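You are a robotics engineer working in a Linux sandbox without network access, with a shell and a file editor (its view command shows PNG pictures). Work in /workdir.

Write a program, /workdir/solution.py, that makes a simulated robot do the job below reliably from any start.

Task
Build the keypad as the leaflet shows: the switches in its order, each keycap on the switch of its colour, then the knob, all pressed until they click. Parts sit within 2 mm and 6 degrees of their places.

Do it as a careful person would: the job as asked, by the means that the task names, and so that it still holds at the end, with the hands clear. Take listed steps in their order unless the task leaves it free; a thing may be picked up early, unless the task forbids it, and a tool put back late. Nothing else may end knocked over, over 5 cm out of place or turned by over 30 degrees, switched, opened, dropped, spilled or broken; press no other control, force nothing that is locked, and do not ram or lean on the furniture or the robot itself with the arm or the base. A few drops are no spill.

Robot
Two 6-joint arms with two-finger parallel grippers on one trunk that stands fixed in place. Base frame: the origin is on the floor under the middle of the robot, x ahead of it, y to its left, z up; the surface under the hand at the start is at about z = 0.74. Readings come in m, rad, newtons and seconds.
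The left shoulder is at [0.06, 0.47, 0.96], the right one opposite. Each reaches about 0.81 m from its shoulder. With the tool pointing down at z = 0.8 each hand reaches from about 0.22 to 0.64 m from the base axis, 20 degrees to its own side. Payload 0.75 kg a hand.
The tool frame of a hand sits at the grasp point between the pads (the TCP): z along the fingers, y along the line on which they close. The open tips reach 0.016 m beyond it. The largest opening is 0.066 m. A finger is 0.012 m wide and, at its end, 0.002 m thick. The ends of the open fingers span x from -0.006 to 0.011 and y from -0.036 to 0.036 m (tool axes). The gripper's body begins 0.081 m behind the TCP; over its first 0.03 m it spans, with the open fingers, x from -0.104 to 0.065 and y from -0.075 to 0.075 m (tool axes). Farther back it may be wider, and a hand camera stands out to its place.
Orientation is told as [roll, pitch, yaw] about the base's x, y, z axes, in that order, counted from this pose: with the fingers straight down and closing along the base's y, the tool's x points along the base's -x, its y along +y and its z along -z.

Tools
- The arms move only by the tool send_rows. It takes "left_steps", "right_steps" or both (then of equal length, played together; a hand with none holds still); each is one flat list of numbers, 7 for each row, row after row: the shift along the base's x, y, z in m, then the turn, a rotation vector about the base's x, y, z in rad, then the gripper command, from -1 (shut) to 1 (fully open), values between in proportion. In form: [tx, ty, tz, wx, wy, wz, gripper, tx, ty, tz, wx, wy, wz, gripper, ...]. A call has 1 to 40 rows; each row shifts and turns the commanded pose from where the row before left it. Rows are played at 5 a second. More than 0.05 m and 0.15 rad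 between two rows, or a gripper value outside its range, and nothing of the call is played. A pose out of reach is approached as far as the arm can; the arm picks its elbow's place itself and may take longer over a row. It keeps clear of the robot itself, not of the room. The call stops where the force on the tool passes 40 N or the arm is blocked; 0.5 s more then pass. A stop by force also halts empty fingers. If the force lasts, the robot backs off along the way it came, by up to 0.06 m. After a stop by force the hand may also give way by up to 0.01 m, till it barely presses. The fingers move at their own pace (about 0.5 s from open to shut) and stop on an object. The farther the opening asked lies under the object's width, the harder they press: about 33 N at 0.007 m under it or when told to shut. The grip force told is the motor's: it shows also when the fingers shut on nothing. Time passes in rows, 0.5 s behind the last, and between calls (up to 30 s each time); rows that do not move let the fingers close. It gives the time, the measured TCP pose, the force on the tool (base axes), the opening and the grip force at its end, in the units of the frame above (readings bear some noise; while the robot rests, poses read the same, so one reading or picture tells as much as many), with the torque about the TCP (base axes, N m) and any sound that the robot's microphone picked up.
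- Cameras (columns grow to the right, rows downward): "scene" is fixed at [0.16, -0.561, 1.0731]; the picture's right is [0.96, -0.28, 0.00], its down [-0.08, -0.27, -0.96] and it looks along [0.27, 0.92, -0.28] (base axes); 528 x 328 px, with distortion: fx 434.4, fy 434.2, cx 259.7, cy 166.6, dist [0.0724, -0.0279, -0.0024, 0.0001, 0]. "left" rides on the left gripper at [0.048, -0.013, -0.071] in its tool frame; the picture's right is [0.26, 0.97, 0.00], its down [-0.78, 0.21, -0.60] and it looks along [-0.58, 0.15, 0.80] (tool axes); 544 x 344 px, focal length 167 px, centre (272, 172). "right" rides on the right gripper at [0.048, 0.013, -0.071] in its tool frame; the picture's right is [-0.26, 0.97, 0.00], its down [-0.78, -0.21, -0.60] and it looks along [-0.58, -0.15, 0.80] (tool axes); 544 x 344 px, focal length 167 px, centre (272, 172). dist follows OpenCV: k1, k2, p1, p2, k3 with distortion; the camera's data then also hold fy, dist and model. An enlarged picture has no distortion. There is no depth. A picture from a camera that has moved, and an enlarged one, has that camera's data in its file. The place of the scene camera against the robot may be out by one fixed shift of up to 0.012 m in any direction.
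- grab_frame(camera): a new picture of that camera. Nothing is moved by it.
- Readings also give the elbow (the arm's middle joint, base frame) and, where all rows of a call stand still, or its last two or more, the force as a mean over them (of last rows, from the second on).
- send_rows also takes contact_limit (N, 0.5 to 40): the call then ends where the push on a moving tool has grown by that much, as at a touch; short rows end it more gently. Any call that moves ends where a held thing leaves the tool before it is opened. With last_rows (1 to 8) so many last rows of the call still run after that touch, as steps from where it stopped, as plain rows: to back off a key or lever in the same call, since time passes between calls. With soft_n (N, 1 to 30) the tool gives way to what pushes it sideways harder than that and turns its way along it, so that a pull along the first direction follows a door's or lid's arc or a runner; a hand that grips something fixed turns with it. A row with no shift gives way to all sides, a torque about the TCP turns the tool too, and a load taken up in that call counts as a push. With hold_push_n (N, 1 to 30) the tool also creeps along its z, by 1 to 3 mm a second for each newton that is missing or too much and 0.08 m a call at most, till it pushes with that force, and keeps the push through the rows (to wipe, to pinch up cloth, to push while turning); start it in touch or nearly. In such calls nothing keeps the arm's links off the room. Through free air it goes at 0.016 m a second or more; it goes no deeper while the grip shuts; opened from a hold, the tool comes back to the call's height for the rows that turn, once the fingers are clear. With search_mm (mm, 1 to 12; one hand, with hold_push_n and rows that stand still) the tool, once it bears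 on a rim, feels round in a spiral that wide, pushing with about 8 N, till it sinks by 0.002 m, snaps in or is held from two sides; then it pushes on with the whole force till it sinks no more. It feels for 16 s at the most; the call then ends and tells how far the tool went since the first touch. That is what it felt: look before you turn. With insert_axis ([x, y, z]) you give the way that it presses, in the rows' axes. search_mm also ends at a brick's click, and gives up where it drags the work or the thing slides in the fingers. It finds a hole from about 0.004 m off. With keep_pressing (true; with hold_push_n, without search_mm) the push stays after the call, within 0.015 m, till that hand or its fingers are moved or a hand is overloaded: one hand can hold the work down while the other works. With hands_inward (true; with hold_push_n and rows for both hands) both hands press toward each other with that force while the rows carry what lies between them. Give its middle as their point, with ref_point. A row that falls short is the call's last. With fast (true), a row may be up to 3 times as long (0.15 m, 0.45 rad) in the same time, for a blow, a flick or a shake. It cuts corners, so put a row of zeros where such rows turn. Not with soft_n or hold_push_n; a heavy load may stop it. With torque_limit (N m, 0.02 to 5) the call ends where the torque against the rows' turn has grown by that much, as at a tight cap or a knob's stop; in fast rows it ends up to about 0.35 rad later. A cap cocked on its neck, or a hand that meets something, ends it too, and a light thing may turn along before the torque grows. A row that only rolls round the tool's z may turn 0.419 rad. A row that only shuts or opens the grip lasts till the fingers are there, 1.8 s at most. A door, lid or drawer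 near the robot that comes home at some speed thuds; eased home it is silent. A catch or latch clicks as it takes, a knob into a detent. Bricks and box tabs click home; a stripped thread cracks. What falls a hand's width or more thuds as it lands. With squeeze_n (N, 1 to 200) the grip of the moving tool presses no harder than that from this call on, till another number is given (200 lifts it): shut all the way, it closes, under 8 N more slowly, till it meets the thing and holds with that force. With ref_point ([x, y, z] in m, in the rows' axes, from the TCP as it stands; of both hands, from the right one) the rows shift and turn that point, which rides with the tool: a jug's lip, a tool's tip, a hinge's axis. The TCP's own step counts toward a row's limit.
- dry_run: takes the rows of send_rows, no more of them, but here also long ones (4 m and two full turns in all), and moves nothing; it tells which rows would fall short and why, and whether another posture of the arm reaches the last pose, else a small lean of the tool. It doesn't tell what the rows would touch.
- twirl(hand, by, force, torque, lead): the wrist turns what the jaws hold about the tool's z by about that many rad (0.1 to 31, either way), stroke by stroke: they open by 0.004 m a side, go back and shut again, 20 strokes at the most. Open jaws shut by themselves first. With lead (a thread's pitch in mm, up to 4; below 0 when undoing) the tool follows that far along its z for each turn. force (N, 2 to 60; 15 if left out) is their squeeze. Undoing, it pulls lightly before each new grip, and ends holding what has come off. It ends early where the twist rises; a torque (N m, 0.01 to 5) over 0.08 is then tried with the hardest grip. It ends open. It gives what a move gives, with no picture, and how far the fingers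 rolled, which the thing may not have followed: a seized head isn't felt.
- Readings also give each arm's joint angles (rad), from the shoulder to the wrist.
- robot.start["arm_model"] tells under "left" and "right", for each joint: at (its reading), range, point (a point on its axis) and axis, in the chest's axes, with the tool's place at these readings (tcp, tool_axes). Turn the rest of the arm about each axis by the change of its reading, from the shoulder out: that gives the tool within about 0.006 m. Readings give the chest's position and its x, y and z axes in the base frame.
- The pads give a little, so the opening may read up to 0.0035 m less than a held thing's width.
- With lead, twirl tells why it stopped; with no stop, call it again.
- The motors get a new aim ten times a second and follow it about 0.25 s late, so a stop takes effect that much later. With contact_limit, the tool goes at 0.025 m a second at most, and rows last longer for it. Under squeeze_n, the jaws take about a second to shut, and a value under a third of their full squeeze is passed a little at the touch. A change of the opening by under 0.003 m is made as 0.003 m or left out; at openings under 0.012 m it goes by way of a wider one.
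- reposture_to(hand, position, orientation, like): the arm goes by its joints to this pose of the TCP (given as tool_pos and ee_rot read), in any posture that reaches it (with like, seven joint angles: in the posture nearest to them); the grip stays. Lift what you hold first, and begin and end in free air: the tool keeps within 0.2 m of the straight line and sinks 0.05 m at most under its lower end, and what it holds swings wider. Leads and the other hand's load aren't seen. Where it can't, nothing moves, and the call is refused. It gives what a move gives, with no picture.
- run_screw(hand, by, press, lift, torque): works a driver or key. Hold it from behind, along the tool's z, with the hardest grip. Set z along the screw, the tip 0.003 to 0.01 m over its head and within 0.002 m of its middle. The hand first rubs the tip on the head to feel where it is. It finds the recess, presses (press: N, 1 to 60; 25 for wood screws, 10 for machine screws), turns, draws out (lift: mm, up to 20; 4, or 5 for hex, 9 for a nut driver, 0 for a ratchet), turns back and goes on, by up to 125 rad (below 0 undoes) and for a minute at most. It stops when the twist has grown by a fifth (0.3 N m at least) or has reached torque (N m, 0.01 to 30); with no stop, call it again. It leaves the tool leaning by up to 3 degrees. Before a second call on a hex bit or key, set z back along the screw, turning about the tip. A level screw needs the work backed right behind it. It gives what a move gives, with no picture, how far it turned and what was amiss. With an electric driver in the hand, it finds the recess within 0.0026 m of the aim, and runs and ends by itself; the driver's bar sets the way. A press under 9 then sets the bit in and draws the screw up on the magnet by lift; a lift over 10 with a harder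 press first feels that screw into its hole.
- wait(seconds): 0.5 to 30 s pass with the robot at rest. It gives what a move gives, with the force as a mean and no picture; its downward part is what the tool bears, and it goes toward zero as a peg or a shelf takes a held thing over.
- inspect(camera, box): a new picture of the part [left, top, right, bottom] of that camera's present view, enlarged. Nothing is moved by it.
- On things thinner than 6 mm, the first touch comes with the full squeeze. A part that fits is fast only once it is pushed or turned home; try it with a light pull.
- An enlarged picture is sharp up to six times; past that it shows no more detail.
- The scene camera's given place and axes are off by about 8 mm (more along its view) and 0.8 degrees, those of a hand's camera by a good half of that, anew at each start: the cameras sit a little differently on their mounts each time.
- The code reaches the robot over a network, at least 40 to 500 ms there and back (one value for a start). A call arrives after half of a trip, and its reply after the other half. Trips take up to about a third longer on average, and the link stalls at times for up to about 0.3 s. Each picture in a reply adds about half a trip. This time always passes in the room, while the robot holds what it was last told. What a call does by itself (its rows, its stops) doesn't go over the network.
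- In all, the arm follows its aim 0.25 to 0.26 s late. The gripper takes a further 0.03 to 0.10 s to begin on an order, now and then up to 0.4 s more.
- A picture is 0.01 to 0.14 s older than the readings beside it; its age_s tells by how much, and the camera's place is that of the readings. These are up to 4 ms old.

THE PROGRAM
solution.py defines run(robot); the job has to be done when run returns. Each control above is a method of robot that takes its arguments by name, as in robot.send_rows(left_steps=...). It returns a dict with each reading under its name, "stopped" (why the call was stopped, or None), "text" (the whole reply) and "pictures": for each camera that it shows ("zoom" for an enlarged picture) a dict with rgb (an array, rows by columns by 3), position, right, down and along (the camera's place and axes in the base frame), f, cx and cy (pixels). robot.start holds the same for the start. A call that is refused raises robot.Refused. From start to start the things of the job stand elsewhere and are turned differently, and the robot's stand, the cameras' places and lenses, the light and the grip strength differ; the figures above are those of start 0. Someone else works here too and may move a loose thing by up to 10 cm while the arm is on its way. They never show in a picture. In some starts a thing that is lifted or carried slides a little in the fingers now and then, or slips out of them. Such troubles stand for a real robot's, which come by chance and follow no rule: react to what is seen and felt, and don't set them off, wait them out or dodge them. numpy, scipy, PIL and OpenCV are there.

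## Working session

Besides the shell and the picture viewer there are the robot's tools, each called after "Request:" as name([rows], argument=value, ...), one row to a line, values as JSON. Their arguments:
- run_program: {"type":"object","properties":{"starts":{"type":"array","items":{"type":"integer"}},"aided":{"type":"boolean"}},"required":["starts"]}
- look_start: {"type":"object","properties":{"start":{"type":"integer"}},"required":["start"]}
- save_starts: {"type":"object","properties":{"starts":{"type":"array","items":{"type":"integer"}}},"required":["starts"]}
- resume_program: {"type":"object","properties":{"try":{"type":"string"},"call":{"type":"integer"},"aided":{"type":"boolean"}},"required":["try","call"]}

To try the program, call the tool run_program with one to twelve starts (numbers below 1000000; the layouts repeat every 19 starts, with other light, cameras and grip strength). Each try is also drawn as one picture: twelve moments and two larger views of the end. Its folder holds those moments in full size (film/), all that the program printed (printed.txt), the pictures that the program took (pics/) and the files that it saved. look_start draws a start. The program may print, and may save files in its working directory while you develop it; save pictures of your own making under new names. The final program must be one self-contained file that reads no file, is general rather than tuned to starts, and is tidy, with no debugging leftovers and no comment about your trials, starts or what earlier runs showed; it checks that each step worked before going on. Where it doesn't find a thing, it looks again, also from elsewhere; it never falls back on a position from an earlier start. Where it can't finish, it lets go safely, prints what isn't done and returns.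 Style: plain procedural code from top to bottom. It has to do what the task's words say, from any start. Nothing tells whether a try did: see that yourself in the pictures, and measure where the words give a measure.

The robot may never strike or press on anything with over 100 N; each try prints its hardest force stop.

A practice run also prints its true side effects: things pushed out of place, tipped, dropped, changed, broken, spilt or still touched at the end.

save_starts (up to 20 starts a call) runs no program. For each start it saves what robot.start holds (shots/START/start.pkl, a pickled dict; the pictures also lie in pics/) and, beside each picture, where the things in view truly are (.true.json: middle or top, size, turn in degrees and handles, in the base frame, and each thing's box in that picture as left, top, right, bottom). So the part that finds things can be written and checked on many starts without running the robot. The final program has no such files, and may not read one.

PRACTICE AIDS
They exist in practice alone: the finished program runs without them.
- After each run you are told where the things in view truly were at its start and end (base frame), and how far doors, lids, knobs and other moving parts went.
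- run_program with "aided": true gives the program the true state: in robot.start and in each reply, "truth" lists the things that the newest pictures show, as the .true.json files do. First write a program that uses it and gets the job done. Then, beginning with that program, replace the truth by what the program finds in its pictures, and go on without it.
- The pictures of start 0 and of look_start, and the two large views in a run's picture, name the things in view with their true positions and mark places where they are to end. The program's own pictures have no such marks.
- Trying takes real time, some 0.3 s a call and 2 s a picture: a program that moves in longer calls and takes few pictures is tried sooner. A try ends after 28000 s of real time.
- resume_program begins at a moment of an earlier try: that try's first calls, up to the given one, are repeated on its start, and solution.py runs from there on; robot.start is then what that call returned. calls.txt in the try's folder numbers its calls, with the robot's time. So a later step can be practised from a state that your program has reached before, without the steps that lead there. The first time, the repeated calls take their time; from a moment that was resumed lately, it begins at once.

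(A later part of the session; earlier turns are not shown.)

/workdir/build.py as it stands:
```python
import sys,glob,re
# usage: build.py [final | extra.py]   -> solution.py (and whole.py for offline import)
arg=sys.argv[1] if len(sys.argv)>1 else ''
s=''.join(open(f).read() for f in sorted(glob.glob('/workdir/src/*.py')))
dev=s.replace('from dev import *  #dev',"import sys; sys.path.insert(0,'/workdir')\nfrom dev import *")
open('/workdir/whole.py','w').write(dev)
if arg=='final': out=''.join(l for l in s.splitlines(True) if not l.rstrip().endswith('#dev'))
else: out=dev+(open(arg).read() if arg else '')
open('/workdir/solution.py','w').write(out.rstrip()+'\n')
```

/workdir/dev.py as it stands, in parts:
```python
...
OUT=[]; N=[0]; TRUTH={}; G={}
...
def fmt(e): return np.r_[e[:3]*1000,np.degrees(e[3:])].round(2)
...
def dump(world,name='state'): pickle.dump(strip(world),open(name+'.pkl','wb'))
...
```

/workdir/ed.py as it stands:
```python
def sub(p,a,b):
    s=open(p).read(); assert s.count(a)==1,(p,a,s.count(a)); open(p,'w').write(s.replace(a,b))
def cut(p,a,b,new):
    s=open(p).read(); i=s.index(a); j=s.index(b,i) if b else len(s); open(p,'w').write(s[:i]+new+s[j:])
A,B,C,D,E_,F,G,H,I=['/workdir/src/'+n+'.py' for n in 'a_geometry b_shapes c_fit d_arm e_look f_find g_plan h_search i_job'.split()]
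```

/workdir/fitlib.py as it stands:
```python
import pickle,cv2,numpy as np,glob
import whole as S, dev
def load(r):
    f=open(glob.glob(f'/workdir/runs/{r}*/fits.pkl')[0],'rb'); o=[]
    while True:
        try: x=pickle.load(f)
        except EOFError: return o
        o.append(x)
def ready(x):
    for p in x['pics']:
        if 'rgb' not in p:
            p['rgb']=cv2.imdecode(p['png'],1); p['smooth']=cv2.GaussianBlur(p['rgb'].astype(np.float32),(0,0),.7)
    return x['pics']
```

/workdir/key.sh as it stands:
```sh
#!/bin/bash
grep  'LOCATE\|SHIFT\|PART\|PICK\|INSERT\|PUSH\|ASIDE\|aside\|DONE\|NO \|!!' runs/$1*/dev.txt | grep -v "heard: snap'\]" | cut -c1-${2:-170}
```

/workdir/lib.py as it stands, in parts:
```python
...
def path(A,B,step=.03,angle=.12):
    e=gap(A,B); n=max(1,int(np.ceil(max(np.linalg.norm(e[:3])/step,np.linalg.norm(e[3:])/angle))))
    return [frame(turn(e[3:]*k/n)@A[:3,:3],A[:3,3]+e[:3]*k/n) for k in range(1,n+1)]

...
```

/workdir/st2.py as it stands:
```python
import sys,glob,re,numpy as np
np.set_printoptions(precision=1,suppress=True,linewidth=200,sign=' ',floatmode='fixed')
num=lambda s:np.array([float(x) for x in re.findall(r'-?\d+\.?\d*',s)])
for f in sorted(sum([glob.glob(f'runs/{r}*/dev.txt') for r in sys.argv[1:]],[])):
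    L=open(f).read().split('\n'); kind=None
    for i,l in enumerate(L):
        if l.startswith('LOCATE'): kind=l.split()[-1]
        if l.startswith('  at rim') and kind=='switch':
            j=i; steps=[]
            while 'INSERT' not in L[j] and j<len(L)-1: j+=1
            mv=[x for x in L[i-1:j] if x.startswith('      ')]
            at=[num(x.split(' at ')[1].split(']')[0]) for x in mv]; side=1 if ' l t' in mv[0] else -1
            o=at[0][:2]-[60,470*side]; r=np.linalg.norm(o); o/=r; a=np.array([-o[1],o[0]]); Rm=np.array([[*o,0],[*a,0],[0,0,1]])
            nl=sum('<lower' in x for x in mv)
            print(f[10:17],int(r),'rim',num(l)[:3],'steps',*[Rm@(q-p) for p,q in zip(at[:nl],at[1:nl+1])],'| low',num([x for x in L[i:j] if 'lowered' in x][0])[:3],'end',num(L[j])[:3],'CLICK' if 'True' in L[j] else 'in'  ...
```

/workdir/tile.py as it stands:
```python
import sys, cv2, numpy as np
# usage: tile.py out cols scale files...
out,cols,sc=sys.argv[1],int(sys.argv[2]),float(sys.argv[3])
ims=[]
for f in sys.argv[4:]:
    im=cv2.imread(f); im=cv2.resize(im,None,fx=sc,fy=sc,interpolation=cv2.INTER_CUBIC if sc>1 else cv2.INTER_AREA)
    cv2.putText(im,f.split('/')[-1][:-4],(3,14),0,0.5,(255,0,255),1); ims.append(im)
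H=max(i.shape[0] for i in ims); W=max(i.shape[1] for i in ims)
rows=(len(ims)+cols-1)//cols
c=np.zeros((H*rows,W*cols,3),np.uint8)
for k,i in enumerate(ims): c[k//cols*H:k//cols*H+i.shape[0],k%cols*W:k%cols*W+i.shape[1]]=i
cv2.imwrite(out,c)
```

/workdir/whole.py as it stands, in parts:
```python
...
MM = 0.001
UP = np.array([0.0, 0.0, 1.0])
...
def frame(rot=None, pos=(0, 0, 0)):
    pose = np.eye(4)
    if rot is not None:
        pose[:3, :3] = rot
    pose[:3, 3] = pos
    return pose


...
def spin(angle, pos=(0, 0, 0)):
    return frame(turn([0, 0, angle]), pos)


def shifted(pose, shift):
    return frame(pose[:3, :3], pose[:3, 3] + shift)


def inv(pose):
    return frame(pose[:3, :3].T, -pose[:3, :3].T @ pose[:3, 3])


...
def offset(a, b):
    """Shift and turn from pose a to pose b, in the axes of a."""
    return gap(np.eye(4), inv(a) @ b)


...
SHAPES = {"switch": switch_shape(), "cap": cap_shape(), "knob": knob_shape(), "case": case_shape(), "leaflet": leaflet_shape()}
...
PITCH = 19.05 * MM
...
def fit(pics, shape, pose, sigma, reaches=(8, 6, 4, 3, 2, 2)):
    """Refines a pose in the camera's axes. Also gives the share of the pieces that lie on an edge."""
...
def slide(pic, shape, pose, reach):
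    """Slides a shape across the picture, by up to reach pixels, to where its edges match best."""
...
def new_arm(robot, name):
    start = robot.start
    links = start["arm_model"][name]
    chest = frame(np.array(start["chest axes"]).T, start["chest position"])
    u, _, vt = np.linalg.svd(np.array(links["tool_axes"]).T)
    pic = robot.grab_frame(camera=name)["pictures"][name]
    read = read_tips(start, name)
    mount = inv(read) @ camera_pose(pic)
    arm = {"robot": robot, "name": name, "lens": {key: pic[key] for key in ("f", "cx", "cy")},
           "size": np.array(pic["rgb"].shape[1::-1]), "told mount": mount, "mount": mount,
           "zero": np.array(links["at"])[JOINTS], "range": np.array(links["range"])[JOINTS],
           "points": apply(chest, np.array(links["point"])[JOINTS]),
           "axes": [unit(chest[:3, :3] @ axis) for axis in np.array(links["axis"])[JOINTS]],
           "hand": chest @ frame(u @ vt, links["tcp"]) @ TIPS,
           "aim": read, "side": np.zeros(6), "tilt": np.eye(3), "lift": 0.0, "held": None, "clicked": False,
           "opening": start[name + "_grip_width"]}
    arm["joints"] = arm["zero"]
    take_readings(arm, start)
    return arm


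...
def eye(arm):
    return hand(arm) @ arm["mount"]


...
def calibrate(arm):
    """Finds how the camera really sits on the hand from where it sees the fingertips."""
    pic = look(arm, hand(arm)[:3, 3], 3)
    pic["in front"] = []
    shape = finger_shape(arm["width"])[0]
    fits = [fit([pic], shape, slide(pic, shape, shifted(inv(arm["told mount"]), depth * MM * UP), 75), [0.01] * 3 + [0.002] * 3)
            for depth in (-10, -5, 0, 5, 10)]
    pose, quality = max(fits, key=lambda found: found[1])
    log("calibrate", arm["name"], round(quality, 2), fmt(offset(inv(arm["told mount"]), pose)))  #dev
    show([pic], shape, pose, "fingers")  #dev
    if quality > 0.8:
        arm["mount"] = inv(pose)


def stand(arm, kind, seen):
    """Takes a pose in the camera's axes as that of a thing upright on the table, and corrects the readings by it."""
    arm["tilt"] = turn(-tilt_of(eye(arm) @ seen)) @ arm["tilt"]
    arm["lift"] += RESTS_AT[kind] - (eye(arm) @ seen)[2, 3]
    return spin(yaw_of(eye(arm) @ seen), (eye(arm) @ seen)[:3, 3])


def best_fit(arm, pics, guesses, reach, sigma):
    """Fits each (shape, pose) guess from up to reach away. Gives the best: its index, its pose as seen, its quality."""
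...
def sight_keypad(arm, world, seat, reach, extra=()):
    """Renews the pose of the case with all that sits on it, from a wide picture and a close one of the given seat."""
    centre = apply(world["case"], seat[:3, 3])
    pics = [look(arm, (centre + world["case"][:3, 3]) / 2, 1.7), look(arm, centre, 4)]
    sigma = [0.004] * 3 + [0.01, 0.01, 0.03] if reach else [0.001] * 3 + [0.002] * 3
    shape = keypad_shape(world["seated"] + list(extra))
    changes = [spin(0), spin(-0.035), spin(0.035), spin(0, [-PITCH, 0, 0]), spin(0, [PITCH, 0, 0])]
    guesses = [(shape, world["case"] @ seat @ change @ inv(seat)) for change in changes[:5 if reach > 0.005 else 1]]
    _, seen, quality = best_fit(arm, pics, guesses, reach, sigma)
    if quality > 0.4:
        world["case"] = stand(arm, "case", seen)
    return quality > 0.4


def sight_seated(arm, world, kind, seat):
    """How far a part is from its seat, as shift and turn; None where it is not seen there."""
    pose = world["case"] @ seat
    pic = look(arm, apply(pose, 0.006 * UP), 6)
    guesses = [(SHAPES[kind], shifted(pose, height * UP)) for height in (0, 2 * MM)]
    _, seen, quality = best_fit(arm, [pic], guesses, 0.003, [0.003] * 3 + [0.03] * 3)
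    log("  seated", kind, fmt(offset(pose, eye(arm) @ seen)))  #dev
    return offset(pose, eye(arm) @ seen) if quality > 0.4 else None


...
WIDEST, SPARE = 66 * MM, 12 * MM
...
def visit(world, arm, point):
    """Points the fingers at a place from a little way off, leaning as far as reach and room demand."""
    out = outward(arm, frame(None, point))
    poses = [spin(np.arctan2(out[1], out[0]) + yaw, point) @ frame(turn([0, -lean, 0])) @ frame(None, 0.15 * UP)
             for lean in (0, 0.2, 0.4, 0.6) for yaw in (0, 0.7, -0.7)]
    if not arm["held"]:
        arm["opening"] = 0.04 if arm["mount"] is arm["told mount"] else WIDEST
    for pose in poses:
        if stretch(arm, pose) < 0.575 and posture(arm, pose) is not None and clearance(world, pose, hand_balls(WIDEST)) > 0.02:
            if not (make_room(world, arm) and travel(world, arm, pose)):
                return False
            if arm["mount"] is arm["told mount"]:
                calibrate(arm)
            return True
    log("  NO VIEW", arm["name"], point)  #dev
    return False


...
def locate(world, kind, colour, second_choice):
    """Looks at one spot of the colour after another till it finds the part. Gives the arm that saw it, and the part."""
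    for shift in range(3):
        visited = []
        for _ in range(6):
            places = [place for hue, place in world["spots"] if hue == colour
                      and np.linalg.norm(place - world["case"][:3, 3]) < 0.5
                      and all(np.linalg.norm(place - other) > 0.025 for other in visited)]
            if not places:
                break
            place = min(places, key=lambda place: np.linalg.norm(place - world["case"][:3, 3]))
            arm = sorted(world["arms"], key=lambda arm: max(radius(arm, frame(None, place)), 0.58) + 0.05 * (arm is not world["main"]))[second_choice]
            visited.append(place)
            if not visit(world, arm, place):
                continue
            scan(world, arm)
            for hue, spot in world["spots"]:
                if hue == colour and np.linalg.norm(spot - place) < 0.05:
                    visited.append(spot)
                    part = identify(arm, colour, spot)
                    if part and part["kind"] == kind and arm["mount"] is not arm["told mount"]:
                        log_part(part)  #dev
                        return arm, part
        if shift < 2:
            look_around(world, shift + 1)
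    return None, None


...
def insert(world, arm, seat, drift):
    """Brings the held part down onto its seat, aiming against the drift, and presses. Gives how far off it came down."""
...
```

```bash
cd /workdir && cat > tmp/edit3.py <<'EOF'
import sys; sys.path.insert(0,'/workdir')
from ed import *
cut(E_,'''    changes = [spin(0), spin(-0.035)''','''def sight_seated''','''    guesses = [(shape, world["case"] @ seat @ spin(yaw) @ inv(seat)) for yaw in ((0, -0.035, 0.035) if reach > 0.005 else (0,))]
    _, seen, quality = best_fit(arm, pics, guesses, reach, sigma)
    one_key_off = [(shape, eye(arm) @ seen @ frame(None, [step, 0, 0])) for step in (-PITCH, PITCH)]
    if quality < 0.4 or (reach > 0.005 and best_fit(arm, pics, one_key_off, reach, sigma)[2] > quality + 0.06):
        return False
    world["case"] = stand(arm, "case", seen)
    return True


''')
cut(E_,'''    fits = [fit([pic], shape, slide(pic, shape, shifted(inv(arm["told mount"])''','''    pose, quality = max(fits''','''    starts = [slide(pic, shape, shifted(inv(arm["told mount"]), depth * MM * UP), 90) for depth in range(-18, 19, 6)]
    fits = [fit([pic], shape, start, [0.01] * 3 + [0.006] * 3, (20, 14, 10, 8, 6, 4, 3, 2, 2)) for start in starts]
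''')
sub(E_,'''    if quality > 0.8:
        arm["mount"] = inv(pose)
''','''    if quality > 0.85:
        arm["mount"], arm["calibrated"] = inv(pose), True
    return arm["calibrated"]
''')
sub(D,'''"told mount": mount, "mount": mount,''','''"told mount": mount, "mount": mount, "calibrated": False,''')
sub(H,'''0.04 if arm["mount"] is arm["told mount"] else WIDEST''','''WIDEST if arm["calibrated"] else 0.04''')
sub(H,'''            if arm["mount"] is arm["told mount"]:
                calibrate(arm)
            return True
''','''            if arm["calibrated"] or calibrate(arm):
                return True
''')
sub(H,''' and arm["mount"] is not arm["told mount"]:''',''':''')
EOF
python3 tmp/edit3.py && python3 build.py; grep -n -B6 -A3 '!!.*stop' runs/027_start232/dev.txt | grep -v "  \[" | cut -c1-260; for s in 229 231 233 234 235 240 243; do echo $s $(./key.sh 027_start$s | grep -c "INSERT sw") $(./key.sh 027_start$s | grep -c "INSERT cap") $(./key.sh 027_start$s | grep -c "INSERT kn") $(./key.sh 027_start$s | grep -c "PUSH") $(./key.sh 027_start$s | grep -c "ASIDE True") $(./key.sh 027_start$s | grep -c "relay") $(./key.sh 027_start$s | grep -c "LOCATE"); done; grep -h "ASIDE\|NO \|SHIFT" runs/027*/dev.txt | sort | uniq -c
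```

```text
730-      press<push_home l t549.1 at [267.6  -3.1 778. ] lag [ 5.64 -0.89 16.82 -1.61 -0.26  0.26] F [-0.7  4.9 20.3] w 0.0
731-      press<push_home l t550.3 at [267.4  -2.8 777.9] lag [ 6.72 -3.43 22.01 -2.15 -0.46  0.2 ] F [-1.4  8.1 23.9] w 0.0
732-      press<push_home l t551.4 at [267.3  -2.8 777.9] lag [ 7.98 -6.3  27.3  -2.8  -0.6   0.31] F [-1.1  8.3 27.3] w 0.0
733-      press<push_home l t552.4 at [267.4  -2.7 777.9] lag [ 9.3  -9.08 32.58 -3.47 -0.96  0.31] F [-2.1  5.6 31.4] w 0.0
734-      press<push_home l t553.4 at [267.2  -2.7 777.9] lag [ 10.49 -11.96  37.87  -4.14  -1.21   0.3 ] F [-2.9 10.5 33.8] w 0.0
735-      press<push_home l t554.4 at [267.2  -2.7 777.9] lag [ 11.21 -13.54  40.78  -4.5   -1.38   0.3 ] F [-3.7 10.9 33.9] w 0.0
736:      press<push_home l t555.8 at [267.4  -2.7 778. ] lag [ 12.1  -15.05  43.65  -4.85  -1.54   0.3 ] F [-1.8  0.4  0. ] w 0.0 !! ['stopped in row 2 (left hand): the force on the tool passed its limit at 40 N (the readings are from after the stop); the com
737-  PUSH False [ 0.27  0.62 12.02 -0.43 -2.54  0.23]
738-      sweep<rise l t557.6 at [266.6  -0.9 796.4] lag [ -2.02   4.6  -12.44   1.24   0.78   0.11] F [-1.1  0.3 -3.7] w 0.0
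739-      set_opening<push_home l t558.8 at [267.5  -0.5 797. ] lag [ -1.21   5.02 -11.84   1.33   0.43  -0.11] F [-0.26  0.87 -3.14] w 29.9
229 6 5 1 5 2 2 13
231 14 5 1 6 3 2 14
233 5 5 1 4 3 3 14
234 6 5 1 6 1 1 15
235 6 5 1 4 2 2 14
240 5 5 1 4 2 2 13
243 7 5 1 5 1 1 12
     20 ASIDE True True
      1 SHIFT [-0.05  0.04  0.  ] 0.22 [40. -2. -9.  0.  0.  0.]
      1 SHIFT [0.03 0.   0.  ] 0.41 [  0.    -2.    -9.    -0.   -17.97 179.1 ]
```

```bash
cd /workdir && ./key.sh 027_start231 130 | head -70; python3 st2.py 027 | awk '{print $NF}' | sort | uniq -c
```

```text
LOCATE green switch
  PART green switch [588.   109.91] 45
PICK left direct lean 0.26 twist 90 cost 0.45 0.3 radius 0.639
  INSERT switch False [-1.97 -1.72  4.56 -0.25  0.06 -0.38]
  INSERT switch False [ 1.1   0.43  4.98 -1.09  0.5  -0.41]
  INSERT switch False [-3.16 -1.17  5.44 -0.46  0.21 -0.26]
  INSERT switch False [-1.49 -0.48  5.16 -0.31  0.06  0.09]
  INSERT switch False [-1.6  -0.34  5.5  -0.13  0.28  0.07]
  INSERT switch False [-1.37 -0.67  5.13 -0.06  0.35 -0.27]
  INSERT switch False [-1.4  -0.13  4.97 -0.37  0.07 -0.1 ]
  INSERT switch False [-3.   -0.97  6.   -0.46  0.34  0.01]
ASIDE True True
  aside [307.29   6.61 742.41] [-12.92   7.8    0.  ] [0. 0. 0.]
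LOCATE green switch
  PART green switch [304.72   1.39] 59
PICK left direct lean 0.0 twist -90 cost 0.01 0.01 radius 0.529
  INSERT switch False [-1.75 -1.28  3.52  0.35 -0.2   0.05]
  INSERT switch False [ 0.59 -0.1   2.42 -0.61  1.09 -0.53]
  PUSH True [ 0.22 -0.13 11.55  0.59 -6.94 -0.3 ]
DONE 1
LOCATE red switch
  PART red switch [491.91 -67.43] 53
PICK right relay lean 0.13 twist 0 cost 0.16 0.13 radius 0.59
ASIDE True True
  aside [307.84   7.73 744.  ] [ 6.45 -3.72  0.  ] [0. 0. 0.]
LOCATE red switch
  PART red switch [304.54   1.83] 63
PICK left direct lean 0.0 twist -90 cost 0.01 0.03 radius 0.528
  INSERT switch False [ 0.28 -0.95  1.79  0.67 -0.34  0.04]
  PUSH True [ 0.96 -0.15 10.93  0.16 -0.89 -0.41]
DONE 2
LOCATE white switch
  PART white switch [495.86 105.82] 49
PICK left direct lean 0.0 twist -90 cost 0.0 0.0 radius 0.568
  INSERT switch False [ 0.44 -0.34  2.1   0.19  0.28  0.09]
  PUSH True [-1.23 -0.26 11.3   1.67 -1.37  0.02]
DONE 3
LOCATE blue switch
  PART blue switch [538.9   85.77] 37
PICK left direct lean 0.13 twist 90 cost 0.32 0.13 radius 0.614
  INSERT switch False [-0.53 -0.88  2.38 -0.14 -0.5  -0.1 ]
  PUSH True [-0.31  0.58 10.62  0.6   6.13 -0.54]
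DONE 4
LOCATE yellow switch
  PART yellow switch [ 344.6  -124.39] 69
PICK right relay lean 0.0 twist 0 cost 0.01 0.0 radius 0.448
ASIDE True True
  aside [292.    -7.81 744.17] [0. 0. 0.] [0. 0. 0.]
LOCATE yellow switch
  PART yellow switch [287.04 -16.71] 3
PICK left direct lean 0.0 twist 180 cost 0.01 0.03 radius 0.537
  INSERT switch False [ 0.46 -0.48  2.31  0.09  0.36  0.25]
  PUSH True [ 1.01  1.14 11.08 -0.03  0.19 -0.04]
DONE 5
LOCATE green cap
  PART green cap [392.38 343.27] 52
PICK left direct lean 0.0 twist -90 cost 0.03 0.0 radius 0.356
  INSERT cap True [-1.11 -2.31 -0.67  0.16 -0.09  0.23]
DONE 6
LOCATE red cap
  PART red cap [574.41 152.  ] 49
PICK left direct lean 0.13 twist -90 cost 0.21 0.13 radius 0.605
  INSERT cap True [ 1.43  0.72 -0.95  0.08 -0.35 -0.23]
DONE 7
LOCATE white cap
  PART white cap [598.37 386.3 ] 16
PICK left direct lean 0.0 twist -90 cost 0.26 0.0 radius 0.545
  INSERT cap False [-0.86 -2.18 -2.64  0.67  0.05 -0.1 ]
  PUSH True [-0.    0.86 11.4  -0.39 -0.28  0.47]
DONE 8
      7 CLICK
     28 MISS
     46 in
```

```bash
cd /workdir && cat > st3.py <<'EOF'
import sys,glob,re,numpy as np
np.set_printoptions(precision=1,suppress=True,linewidth=200,sign=' ',floatmode='fixed')
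num=lambda s:np.array([float(x) for x in re.findall(r'-?\d+\.?\d*',s)])
rows=[]
for f in sorted(sum([glob.glob(f'runs/{r}*/dev.txt') for r in sys.argv[1:]],[])):
    for l in open(f):
        if l.startswith('PICK'): lean=float(l.split()[4])
        if l.startswith('  before grip'): bg=num(l)
        if l.startswith('  held'): h=num(l)
        if l.startswith('  lowered'): low=num(l)
        if l.startswith('  INSERT switch'):
            e=num(l); low_corner=h[2]*np.cos(np.radians(h[4]))+h[0]*np.sin(np.radians(h[4]))+5.1*abs(np.sin(np.radians(h[4])))
            rows.append((low_corner,f[15:17],lean,bg[2],h[[0,2,4]],h[6]*1000,low[:3],e[2],'True' in l))
for r in sorted(rows,key=lambda r:r[0]): print(f'{r[0]:5.1f} {r[1]} l{r[2]:.2f} bg{r[3]:5.1f}',r[4],f'w{r[5]:.1f}',r[6],f'{r[7]:.1f} d{r[7]-r[0]:.1f}','CLICK' if r[8] else '')
EOF
python3 st3.py 027
```

```text
 -0.4 33 l0.00 bg  1.3 [-0.4 -0.4  0.2] w14.4 [ 0.5 -0.6  1.6] 0.7 d1.1 CLICK
 -0.4 31 l0.00 bg  1.2 [-0.3 -0.5  1.2] w14.6 [-2.6 -1.3  4.9] 3.5 d3.9 
 -0.3 33 l0.00 bg  1.1 [-0.6 -0.4 -0.4] w14.4 [-0.7 -0.4  2.1] 0.7 d1.0 CLICK
 -0.1 32 l0.00 bg  0.9 [ 3.1 -0.1  0.5] w14.5 [-3.2 -1.2  5.7] 5.7 d5.8 
 -0.1 35 l0.00 bg  0.7 [ 0.8 -0.2  1.0] w14.3 [ 0.8  0.5  1.5] 0.3 d0.4 CLICK
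 -0.0 40 l0.00 bg  0.6 [-0.3 -0.1 -0.8] w14.5 [-0.4 -0.2  3.5] 0.1 d0.2 CLICK
  0.0 32 l0.00 bg  0.9 [ 3.1 -0.1  0.6] w14.5 [ 0.7 -0.1  1.9] 1.0 d1.0 CLICK
  0.1 34 l0.13 bg  0.8 [ 0.4 -0.4 -6.0] w14.4 [ 0.2  0.2  0.9] 0.8 d0.8 
  0.1 37 l0.00 bg  1.0 [-0.1  0.1 -0.6] w14.5 [ 0.2 -0.5  2.1] 1.1 d1.0 CLICK
  0.2 29 l0.00 bg -0.0 [-0.7  0.2  0.0] w14.5 [ 0.2  0.4  0.6] 0.6 d0.4 
  0.4 40 l0.00 bg  0.2 [-0.7  0.3  0.5] w14.5 [-0.3  0.1  1.1] 0.7 d0.3 CLICK
  0.4 34 l0.00 bg  0.7 [-1.3  0.4 -0.3] w14.4 [-0.2  0.2  1.4] 1.5 d1.1 
  0.6 29 l0.00 bg -0.1 [-0.1  0.6  0.5] w14.5 [ 0.6  0.8  0.5] 0.4 d-0.2 
  0.7 33 l0.13 bg -0.7 [-0.0  0.1 -6.5] w14.4 [-0.9 -0.2  0.8] 1.1 d0.4 
  0.8 34 l0.00 bg  0.6 [-0.6  0.7 -0.9] w14.4 [ 0.3 -0.0  1.1] 1.0 d0.3 
  0.8 36 l0.00 bg  0.3 [-0.3  0.6  1.5] w14.3 [ 0.0  0.6  0.9] 0.9 d0.2 
  0.8 43 l0.00 bg  0.2 [-1.2  0.7  0.6] w14.4 [-0.1 -0.1  1.2] 1.2 d0.4 
  0.8 43 l0.00 bg -0.4 [-0.2  0.8 -0.6] w14.4 [ 0.3 -0.6  3.1] 3.0 d2.2 
  0.9 29 l0.00 bg -0.1 [ 0.1  0.8 -0.4] w14.5 [ 0.3  0.1  0.9] 0.9 d0.0 
  0.9 32 l0.00 bg  0.2 [ 1.0  0.9  0.1] w14.5 [ 0.9  0.0  1.4] 1.4 d0.5 
  0.9 35 l0.00 bg  0.1 [-0.4  0.9 -0.1] w14.3 [-0.3  0.2  0.8] 0.6 d-0.3 
  0.9 33 l0.00 bg -0.1 [-0.4  0.8  0.6] w14.4 [ 0.2 -0.1  1.4] 1.4 d0.6 
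  0.9 37 l0.00 bg -0.1 [ 0.8  0.9 -0.3] w14.5 [ 0.8 -0.7  3.5] 1.2 d0.3 
  1.0 36 l0.00 bg  0.6 [-0.8  0.9  0.6] w14.3 [ 0.1  0.5  3.6] 1.1 d0.1 
  1.0 42 l0.00 bg -0.6 [ 1.2  0.9  0.8] w14.4 [ 1.4  0.4  4.8] 1.1 d0.1 
  1.0 32 l0.00 bg  0.4 [-0.6  1.0  0.6] w14.5 [-2.7 -1.1  6.0] 5.0 d4.0 
  1.0 40 l0.00 bg  0.5 [-0.7  1.0  0.5] w14.5 [-0.5  0.2  3.6] 1.0 d-0.0 
  1.1 34 l0.00 bg -0.1 [-0.9  1.1 -0.4] w14.4 [-0.1  0.2  1.2] 1.1 d0.0 
  1.1 29 l0.13 bg  0.1 [-1.2  0.4 -6.6] w14.5 [ 1.8 -1.0  4.6] 3.5 d2.4 
  1.1 42 l0.00 bg  0.2 [-0.1  1.1  0.6] w14.4 [ 0.5  0.9  1.1] 1.1 d0.0 
  1.1 37 l0.00 bg  0.4 [-1.3  1.0  1.4] w14.5 [ 1.5  0.6  5.0] 1.7 d0.5 
  1.2 31 l0.00 bg  0.3 [-0.4  1.1  0.8] w14.6 [ 0.1 -1.0  1.9] 1.8 d0.6 
  1.2 32 l0.13 bg  0.4 [ 0.8  0.6 -7.8] w14.5 [-0.4  0.4  2.2] 2.1 d0.9 
  1.2 29 l0.00 bg -0.1 [-0.7  1.1  0.8] w14.5 [-1.6 -0.4  1.2] 1.1 d-0.1 
  1.2 35 l0.00 bg -0.3 [ 0.3  1.2 -0.3] w14.3 [-0.3  0.3  0.8] 0.7 d-0.5 
  1.3 42 l0.00 bg -0.3 [-0.2  1.2  0.7] w14.4 [ 0.4  0.7  1.1] 1.1 d-0.2 
  1.3 32 l0.00 bg  0.1 [ 0.7  1.1  1.5] w14.5 [ 0.6 -0.4  2.0] 2.1 d0.9 
  1.4 37 l0.00 bg  0.2 [ 0.1  1.3 -0.8] w14.5 [-0.6  0.6  2.1] 1.8 d0.4 
  1.4 31 l0.00 bg  1.2 [-0.9  0.9  6.5] w14.6 [ 0.5 -0.2  2.6] 2.4 d1.0 
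  1.4 40 l0.00 bg  0.3 [-0.7  1.3 -1.1] w14.5 [-0.0  0.1  1.5] 1.4 d0.0 
  1.5 31 l0.00 bg -0.3 [ 0.8  1.4  0.8] w14.6 [ 0.5 -0.4  2.2] 2.1 d0.6 
  1.5 37 l0.00 bg -0.3 [-0.0  1.5  0.3] w14.5 [ 0.6  0.1  1.8] 1.8 d0.3 
  1.5 36 l0.00 bg -0.1 [-1.7  1.5 -0.3] w14.3 [ 0.3  0.9  2.5] 2.4 d0.9 
  1.6 36 l0.00 bg -0.5 [-1.4  1.6 -0.1] w14.3 [-0.0  0.8  1.9] 1.9 d0.4 
  1.6 34 l0.00 bg -0.0 [-0.9  1.6 -0.1] w14.4 [-0.0 -0.4  4.0] 3.8 d2.2 
  1.7 34 l0.00 bg -0.0 [-0.9  1.7 -0.1] w14.4 [ 0.2  0.1  2.3] 2.4 d0.7 
  1.7 33 l0.00 bg -0.6 [ 0.0  1.7 -0.2] w14.4 [-0.1  0.2  1.8] 2.1 d0.4 
  1.7 36 l0.00 bg -0.1 [-0.5  1.6  0.7] w14.3 [ 0.3  1.1  1.9] 1.8 d0.1 
  1.8 31 l0.00 bg -0.3 [-0.1  1.8 -0.0] w14.6 [ 0.4 -0.5  2.4] 2.3 d0.5 
  1.8 32 l0.00 bg  0.4 [-0.9  1.5  4.2] w14.5 [ 0.4  0.4  3.0] 2.9 d1.0 
  1.9 35 l0.00 bg -0.2 [ 0.2  1.8  0.8] w14.3 [ 0.5  0.3  2.6] 2.5 d0.7 
  1.9 42 l0.13 bg -0.4 [-0.4  1.3  7.6] w14.4 [ 0.2  0.9  2.8] 2.4 d0.4 
  2.0 29 l0.13 bg  0.1 [ -1.2   0.8 -11.1] w14.5 [ 1.4 -0.1  4.6] 2.4 d0.4 
  2.0 43 l0.00 bg -0.9 [-0.4  1.9  0.8] w14.4 [-0.6 -0.1  2.5] 2.4 d0.4 
  2.1 42 l0.00 bg -1.0 [-0.8  2.0  0.1] w14.4 [ 0.2  0.8  2.1] 2.1 d0.0 
  2.1 31 l0.13 bg -0.6 [-0.1  1.5 -7.4] w14.6 [ 0.0 -0.2  2.3] 2.4 d0.3 
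  2.3 43 l0.00 bg -1.2 [-1.0  2.2  0.4] w14.4 [-0.3 -0.3  2.7] 2.7 d0.4 
  2.4 35 l0.00 bg -0.8 [ 0.7  2.3  1.1] w14.3 [ 0.1  0.4  3.1] 2.9 d0.5 
  2.5 40 l0.00 bg -1.3 [ 0.1  2.5 -0.0] w14.5 [-0.6  0.2  3.1] 3.1 d0.7 
  2.5 43 l0.00 bg -1.2 [-0.6  2.5  0.6] w14.4 [-0.8 -2.6  5.0] 4.9 d2.4 
  2.5 35 l0.00 bg -0.8 [ 0.6  2.4  1.1] w14.3 [ 1.9  0.3  5.3] 5.1 d2.6 
  2.5 43 l0.00 bg -1.2 [-0.6  2.4  1.0] w14.4 [-0.5  0.1  3.1] 2.9 d0.4 
  2.7 43 l0.00 bg -1.2 [-0.7  2.6  0.8] w14.4 [-0.1  0.0  3.8] 3.6 d0.9 
  3.2 31 l0.26 bg -1.1 [  0.8   2.2 -14.3] w14.6 [-0.5 -0.8  4.4] 4.6 d1.4 
  3.3 37 l0.13 bg  0.7 [ 1.4  2.3  9.2] w14.5 [ 0.9 -0.2  4.8] 4.5 d1.2 
  3.4 31 l0.26 bg -1.1 [  0.9   2.4 -14.2] w14.6 [ 2.9  0.2  5.4] 5.0 d1.6 
  3.4 37 l0.13 bg  0.7 [ 1.4  2.4  9.3] w14.5 [ 0.1  0.1  4.5] 4.4 d1.0 
  3.5 37 l0.13 bg  0.7 [ 1.4  2.5  8.9] w14.5 [-0.5  0.3  4.9] 4.8 d1.3 
  3.5 37 l0.13 bg  0.7 [ 1.4  2.7  7.8] w14.5 [ 0.2 -0.3  4.5] 4.4 d0.8 
  3.6 37 l0.13 bg  0.7 [ 1.3  2.6  9.2] w14.5 [-0.1 -0.4  5.0] 4.9 d1.3 
  3.7 37 l0.13 bg  0.7 [ 1.3  2.8  8.1] w14.5 [ 0.7 -0.5  5.1] 5.0 d1.4 
  3.8 37 l0.13 bg  0.7 [ 1.3  2.9  8.2] w14.5 [ 0.1 -0.1  5.0] 4.7 d1.0 
  3.8 31 l0.26 bg -1.1 [  0.8   2.8 -15.0] w14.6 [-0.2 -0.1  5.0] 5.2 d1.4 
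  3.8 37 l0.13 bg  0.7 [ 1.3  2.9  8.3] w14.5 [ 0.3 -0.9  5.3] 5.3 d1.6 
  3.8 31 l0.26 bg -1.1 [  0.8   2.8 -15.2] w14.6 [-0.8 -0.0  4.6] 5.4 d1.6 
  3.9 31 l0.26 bg -1.1 [  0.8   2.9 -15.1] w14.6 [-0.6 -0.1  5.3] 5.0 d1.1 
  3.9 31 l0.26 bg -1.1 [  0.8   2.8 -15.1] w14.6 [ 0.4  0.4  5.2] 5.5 d1.6 
  3.9 31 l0.26 bg -1.1 [  0.8   2.9 -15.1] w14.6 [-0.6 -0.2  5.4] 6.0 d2.1 
  3.9 31 l0.26 bg -1.1 [  0.8   2.9 -15.0] w14.6 [-1.0 -0.6  5.0] 5.1 d1.2 
  4.1 37 l0.00 bg  0.2 [-2.0  4.1  0.3] w14.5 [ 0.7  0.8  7.8] 7.0 d2.8 
  4.4 37 l0.00 bg  0.2 [-2.0  4.3 -0.6] w14.5 [ 1.7  0.7  8.3] 7.8 d3.4 
```

```bash
cd /workdir && grep  'LOCATE\|PICK\|INSERT\|ASIDE\|DONE\|before grip\|  held\|lowered' runs/027_start237/dev.txt | cut -c1-120 | head -64
```

```text
LOCATE green switch
PICK left relay lean 0.65 twist 0 cost 0.68 0.05 radius 0.651
  before grip [ 0.03 -0.66  0.32] [-6.6  7.2  3.7]
ASIDE True True
LOCATE green switch
PICK left direct lean 0.0 twist -90 cost 0.0 0.09 radius 0.521
  before grip [-0.17 -0.83  0.24] [-4.7  5.3  1.3]
  held [-1.89 -0.52  3.79 -0.05  1.85  0.18] width 0.0145
  held [-2.01 -0.71  4.12 -0.54  0.59  0.21] width 0.0145
  held [-2.   -0.8   4.13 -1.02  0.31  0.02] width 0.0145
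  lowered [ 0.71  0.8   7.78 -0.39  0.14 -0.11] [-9.1  6.2  8. ]
  INSERT switch False [-1.08  0.32  6.99 -0.44  0.36 -0.11]
  held [-1.76 -0.54  3.77 -0.86  1.59  0.06] width 0.0145
  held [-1.82 -0.74  4.01 -1.18 -0.3   0.08] width 0.0145
  held [-1.98 -0.84  4.33 -1.4  -0.57  0.07] width 0.0145
  lowered [ 1.74  0.66  8.31  0.66  0.71 -0.7 ] [-5.5  2.6 11.6]
  INSERT switch False [ 1.45  0.86  7.82  0.54  0.76 -0.7 ]
  held [-1.54 -0.47  3.82 -1.5   0.25  0.27] width 0.0145
  held [-0.04  0.13  1.55 -1.35 -1.02  0.42] width 0.0145
  held [ 0.05  0.17  1.33 -1.21 -0.82  0.54] width 0.0145
  lowered [-0.55  0.57  2.06  0.28  0.64 -0.08] [-8.1  4.3  5.3]
  INSERT switch False [-0.65  0.6   1.84 -0.07  0.29 -0.19]
DONE 1
LOCATE red switch
PICK right relay lean 0.0 twist 0 cost 0.01 0.0 radius 0.51
  before grip [-0.54 -0.34 -0.64] [-5.4 -4.6  2.6]
ASIDE True True
LOCATE red switch
PICK left direct lean 0.0 twist -90 cost 0.01 0.06 radius 0.522
LOCATE red switch
PICK left direct lean 0.0 twist -90 cost 0.04 0.04 radius 0.446
  before grip [ 0.8  -0.22  0.38] [-3.2  3.2  1.5]
  held [-1.14  0.09  0.74  0.19  1.42  0.06] width 0.0145
  held [-1.26  0.03  1.03  0.17  1.37  0.22] width 0.0145
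  lowered [ 1.49  0.62  4.95 -0.08 -0.54  0.2 ] [-6.9  3.4  5.9]
  INSERT switch False [ 0.01  0.14  1.66 -0.08 -0.43 -0.03]
DONE 2
LOCATE white switch
PICK left direct lean 0.13 twist -90 cost 0.14 0.13 radius 0.585
  before grip [ 0.19 -1.17  0.72] [-0.4 -1.5  2.1]
  held [1.37 0.17 2.29 0.1  9.66 0.19] width 0.0145
  held [ 1.32 -0.01  2.69 -0.09  8.18  0.14] width 0.0145
  held [ 1.36  0.04  2.67 -0.06  7.8   0.21] width 0.0145
  lowered [ 0.18 -0.34  4.46 -0.5  -0.22  0.12] [-7.9  4.4  8.2]
  INSERT switch False [ 0.27 -0.6   4.36 -0.27  0.13  0.16]
  held [ 1.35  0.18  2.39 -0.02  9.4   0.31] width 0.0145
  held [ 1.08 -0.13  3.05  0.01  8.95  0.2 ] width 0.0145
  held [ 1.4   0.15  2.29 -0.29  9.35  0.12] width 0.0145
  held [ 1.43  0.13  2.26 -0.32  9.23  0.14] width 0.0145
  lowered [ 0.93 -0.2   4.81 -0.04 -0.51  0.3 ] [-10.2   5.4   7.9]
  INSERT switch False [ 0.71 -0.53  4.5  -0.21 -0.11  0.16]
  held [ 1.27  0.11  2.57 -0.45  9.54  0.19] width 0.0145
  held [ 1.37  0.1   2.51 -0.48  8.9   0.27] width 0.0145
  lowered [-0.49  0.32  4.88 -0.15 -0.71  0.18] [-5.8  3.   4.5]
  INSERT switch False [ 0.82 -0.57  4.78 -0.5  -0.59  0.3 ]
  held [ 1.33  0.13  2.46 -0.56  9.44  0.25] width 0.0145
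  held [ 1.41  0.14  2.36 -0.63  9.22  0.27] width 0.0145
  held [ 1.27  0.01  2.88 -0.65  8.22  0.24] width 0.0145
  lowered [ 0.1  -0.07  5.02 -0.18 -0.87  0.11] [-4.2  3.   4.6]
  INSERT switch False [ 0.33 -0.53  4.72 -0.35 -0.75  0.14]
  held [ 1.35  0.08  2.46 -0.68  9.3   0.22] width 0.0145
  held [ 1.39  0.11  2.38 -0.74  9.32  0.22] width 0.0145
  held [ 1.34  0.08  2.57 -0.82  8.98  0.21] width 0.0145
  held [ 1.38  0.13  2.4  -0.74  9.34  0.22] width 0.0145
```

```bash
cd /workdir && grep -B1 '  held' runs/027_start237/dev.txt | grep -v "^--" | paste - - | awk '{print $1,$3,$4,$5,$6,$7,$8}' | sed -n '1p;3p;8p;9p;10p;12p;13p;14p'; f=$(ls runs/027_start237/*sight_held.jpg); python3 tile.py tmp/t.png 3 1.0 $(echo "$f" | sed -n '3p;9p;11p;13p;14p;16p')
```

```text
[022] [-1.89 -0.52 3.79 -0.05 1.85 0.18]
[027] [-2. -0.8 4.13 -1.02 0.31 0.02]
[037] [-0.04 0.13 1.55 -1.35 -1.02 0.42]
[039] [ 0.05 0.17 1.33 -1.21 -0.82
[072] [-1.14 0.09 0.74 0.19 1.42 0.06]
[086] [1.37 0.17 2.29 0.1 9.66 0.19]
[089] [ 1.32 -0.01 2.69 -0.09 8.18
[091] [ 1.36 0.04 2.67 -0.06 7.8
```

View /workdir/tmp/t.png

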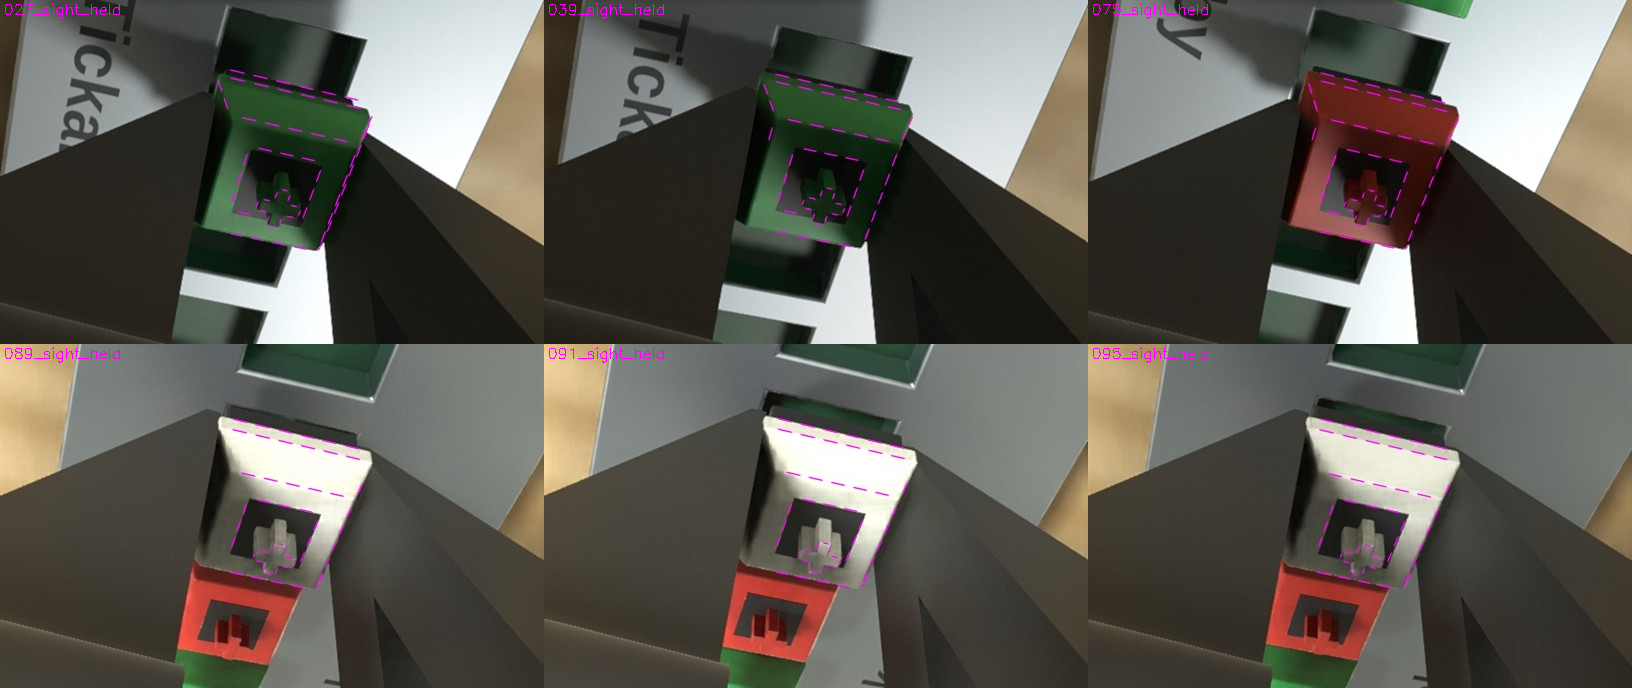

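```bash
cd /workdir && nproc && cat > tmp/collect.py <<'EOF'
import sys; sys.path.insert(0,'/workdir')
from fitlib import *
import collections
X=collections.defaultdict(list)
for pat in sys.argv[1:]:
  for d in sorted(glob.glob(f'runs/{pat}*/fits.pkl')):
    r=d.split('/')[1]
    for x in load(r): x['run']=r; X[x['name']].append(x)
for k,v in X.items(): pickle.dump(v,open(f'tmp/all_{k}.pkl','wb')); print(k,len(v))
EOF
python3 tmp/collect.py 027 && cat > tmp/t_held.py <<'EOF'
import sys; sys.path.insert(0,'/workdir')
from fitlib import *
from whole import *
from multiprocessing import Pool
dev.OUT.append(open('/dev/null','w'))
X=pickle.load(open('tmp/all_sight_held.pkl','rb'))
def one(x):
    pics=ready(x); m=x['arm']['mount']; shape=SHAPES[x['kind']]; out=[]
    for d in (-.03,-.015,0,.015,.03):
        g=x['guess'].copy(); g[:3,3]*=1+d
        p,q=fit(pics,shape,slide(pics[0],shape,g,40),[0.003]*3+[.01,.05,.01])
        out.append((q,*dev.fmt(offset(np.eye(4),m@p))))
    return np.array(out)
R=Pool(4).map(one,X)
for k in ('switch','cap','knob'):
    r=np.array([o for o,x in zip(R,X) if x['kind']==k]); b=r[np.arange(len(r)),r[:,:,0].argmax(1)]
    print(k,len(r),'q mid',np.percentile(r[:,2,0],[0,5,50]).round(2),'q best',np.percentile(b[:,0],[0,5,50]).round(2),'y mid',np.percentile(r[:,2,2],[0,5,50,95,100]),'y best',np.percentile(b[:,2],[0,5,50,95,100]),'z spread',np.percentile(np.ptp(r[:,:,3],axis=1),[50,90,100]))
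for o,x in zip(R,X):
    if x['kind']=='switch' and np.ptp(o[:,3])>1.5: print(x['run'][4:],x['n'],x['colour'],'q',o[:,0],'y',o[:,2],'z',o[:,3])
EOF
python3 tmp/t_held.py | head -40
```

```text
2
scan 438
read_leaflet 12
fingers 22
locate_case 28
identify 173
sight_part 264
sight_held 351
sight_keypad 518
sight_seated 165
switch 221 q mid [0.42 0.54 0.75] q best [0.52 0.6  0.76] y mid [-0.84 -0.13  0.14  0.24  0.35] y best [-0.52  0.01  0.14  0.24  0.34] z spread [0.12 3.26 4.99]
cap 114 q mid [0.48 0.53 0.67] q best [0.48 0.55 0.68] y mid [-0.15 -0.08  0.14  0.35  0.52] y best [-0.17 -0.08  0.13  0.36  0.53] z spread [0.32 2.5  6.94]
knob 16 q mid [0.69 0.71 0.75] q best [0.72 0.74 0.79] y mid [0.07 0.08 0.17 0.22 0.26] y best [0.07 0.07 0.18 0.3  0.33] z spread [0.41 1.96 2.42]
start229 19 green q [0.34 0.56 0.54 0.56 0.56] y [-0.11  0.28  0.3   0.3   0.31] z [3.57 0.97 0.88 0.86 0.84]
start229 22 green q [0.33 0.55 0.55 0.55 0.56] y [-0.1   0.26  0.26  0.27  0.28] z [3.45 1.15 1.13 1.1  1.08]
start229 31 red q [0.46 0.69 0.73 0.73 0.73] y [-0.13  0.25  0.24  0.24  0.24] z [2.58 0.56 0.49 0.49 0.47]
start231 62 green q [0.47 0.61 0.61 0.61 0.61] y [-0.59  0.22  0.22  0.23  0.24] z [ 2.64 -0.79 -0.83 -0.86 -0.91]
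start231 67 green q [0.38 0.59 0.59 0.61 0.6 ] y [-0.79  0.16  0.14  0.14  0.17] z [ 3.11 -0.17 -0.51 -0.55 -0.63]
start231 87 red q [0.44 0.57 0.57 0.57 0.57] y [-0.75  0.17  0.18  0.19  0.18] z [4.07 0.94 0.96 0.92 0.88]
start231 90 red q [0.43 0.64 0.61 0.61 0.63] y [-0.78  0.13  0.14  0.14  0.15] z [4.19 1.1  1.07 1.05 1.04]
start231 92 red q [0.44 0.67 0.67 0.67 0.67] y [-0.73  0.14  0.14  0.15  0.15] z [4.01 1.11 1.11 1.09 1.08]
start231 94 red q [0.44 0.66 0.62 0.66 0.66] y [-0.77  0.13  0.13  0.14  0.15] z [4.   1.14 1.1  1.1  1.07]
start231 103 white q [0.57 0.68 0.68 0.68 0.68] y [-0.5   0.09  0.1   0.1   0.11] z [2.92 1.14 1.12 1.11 1.09]
start231 145 yellow q [0.42 0.64 0.64 0.64 0.64] y [-0.79  0.11  0.12  0.13  0.13] z [4.75 1.57 1.54 1.5  1.48]
start231 148 yellow q [0.49 0.63 0.63 0.61 0.63] y [-0.8   0.04  0.05  0.05  0.06] z [4.76 1.79 1.77 1.75 1.71]
start232 46 red q [0.44 0.69 0.7  0.7  0.7 ] y [-0.18  0.11  0.12  0.13  0.12] z [4.24 1.05 1.   0.98 0.98]
start232 49 red q [0.47 0.59 0.61 0.63 0.63] y [-0.23  0.07  0.07  0.08  0.07] z [4.18 1.2  1.18 1.17 1.14]
start232 51 red q [0.47 0.6  0.62 0.62 0.62] y [-0.23  0.07  0.07  0.07  0.08] z [4.15 1.16 1.14 1.12 1.1 ]
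start232 53 red q [0.48 0.6  0.6  0.61 0.61] y [-0.25  0.05  0.06  0.06  0.06] z [4.13 1.15 1.14 1.12 1.09]
start232 62 white q [0.46 0.73 0.8  0.8  0.77] y [-0.23  0.05  0.18  0.19  0.19] z [3.42 0.93 0.27 0.25 0.23]
start232 76 blue q [0.49 0.61 0.62 0.62 0.62] y [-0.1   0.2   0.2   0.21  0.21] z [3.76 0.87 0.85 0.83 0.82]
start232 79 blue q [0.54 0.58 0.57 0.57 0.57] y [-0.11  0.16  0.16  0.17  0.17] z [3.81 1.03 1.02 1.   0.98]
start232 81 blue q [0.54 0.6  0.6  0.61 0.63] y [-0.13  0.17  0.17  0.17  0.17] z [3.84 1.   0.96 0.94 0.97]
start232 82 blue q [0.44 0.59 0.61 0.61 0.65] y [-0.15  0.13  0.14  0.15  0.15] z [3.86 1.37 1.35 1.29 1.27]
start232 87 blue q [0.48 0.59 0.59 0.59 0.59] y [-0.25  0.11  0.11  0.11  0.11] z [5.04 1.51 1.51 1.5  1.48]
start232 89 blue q [0.42 0.59 0.61 0.61 0.61] y [-0.3   0.1   0.11  0.11  0.11] z [5.25 1.55 1.54 1.53 1.49]
start232 100 yellow q [0.4  0.8  0.82 0.8  0.73] y [-0.52  0.09  0.09  0.09  0.09] z [ 3.78 -0.13 -0.14 -0.15 -0.2 ]
start232 103 yellow q [0.43 0.63 0.63 0.68 0.72] y [-0.48  0.03  0.04  0.05  0.05] z [ 3.57 -0.12 -0.14 -0.15 -0.17]
start232 104 yellow q [0.49 0.69 0.71 0.72 0.74] y [-0.52  0.05  0.06  0.07  0.07] z [ 3.9  -0.12 -0.14 -0.17 -0.18]
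start232 107 yellow q [0.42 0.65 0.67 0.68 0.68] y [-0.5   0.04  0.04  0.05  0.05] z [ 3.8  -0.06 -0.06 -0.08 -0.1 ]
start235 20 green q [0.49 0.52 0.52 0.47 0.72] y [-0.2  -0.17 -0.14 -0.12  0.14] z [4.74 4.58 4.27 4.1  2.13]
start235 23 green q [0.45 0.45 0.59 0.68 0.68] y [-0.21 -0.21  0.14  0.14  0.15] z [5.06 5.03 2.4  2.22 2.14]
start235 24 green q [0.52 0.49 0.5  0.48 0.69] y [-0.2  -0.14 -0.13 -0.11  0.12] z [4.2  3.97 3.91 3.82 2.26]
start235 29 green q [0.42 0.66 0.65 0.65 0.65] y [-0.32  0.11  0.11  0.12  0.13] z [5.09 2.37 2.32 2.28 2.24]
start235 31 green q [0.43 0.66 0.67 0.67 0.71] y [-0.36  0.12  0.13  0.14  0.15] z [4.85 2.34 2.28 2.22 2.16]
start235 40 red q [0.46 0.63 0.64 0.64 0.64] y [-0.15  0.19  0.2   0.2   0.21] z [3.49 1.76 1.72 1.67 1.63]
start236 37 green q [0.68 0.68 0.68 0.68 0.5 ] y [0.14 0.14 0.14 0.14 0.58] z [ 1.54  1.53  1.52  1.51 -1.09]
start236 56 red q [0.55 0.65 0.65 0.65 0.66] y [-0.19  0.14  0.15  0.15  0.15] z [2.45 0.8  0.8  0.79 0.79]
start236 84 blue q [0.44 0.7  0.7  0.68 0.52] y [-0.03  0.16  0.16  0.16  0.65] z [ 2.69  1.64  1.62  1.62 -1.1 ]
start236 87 blue q [0.49 0.68 0.68 0.68 0.46] y [-0.21  0.14  0.14  0.15  0.56] z [ 3.64  1.65  1.64  1.63 -0.94]
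```

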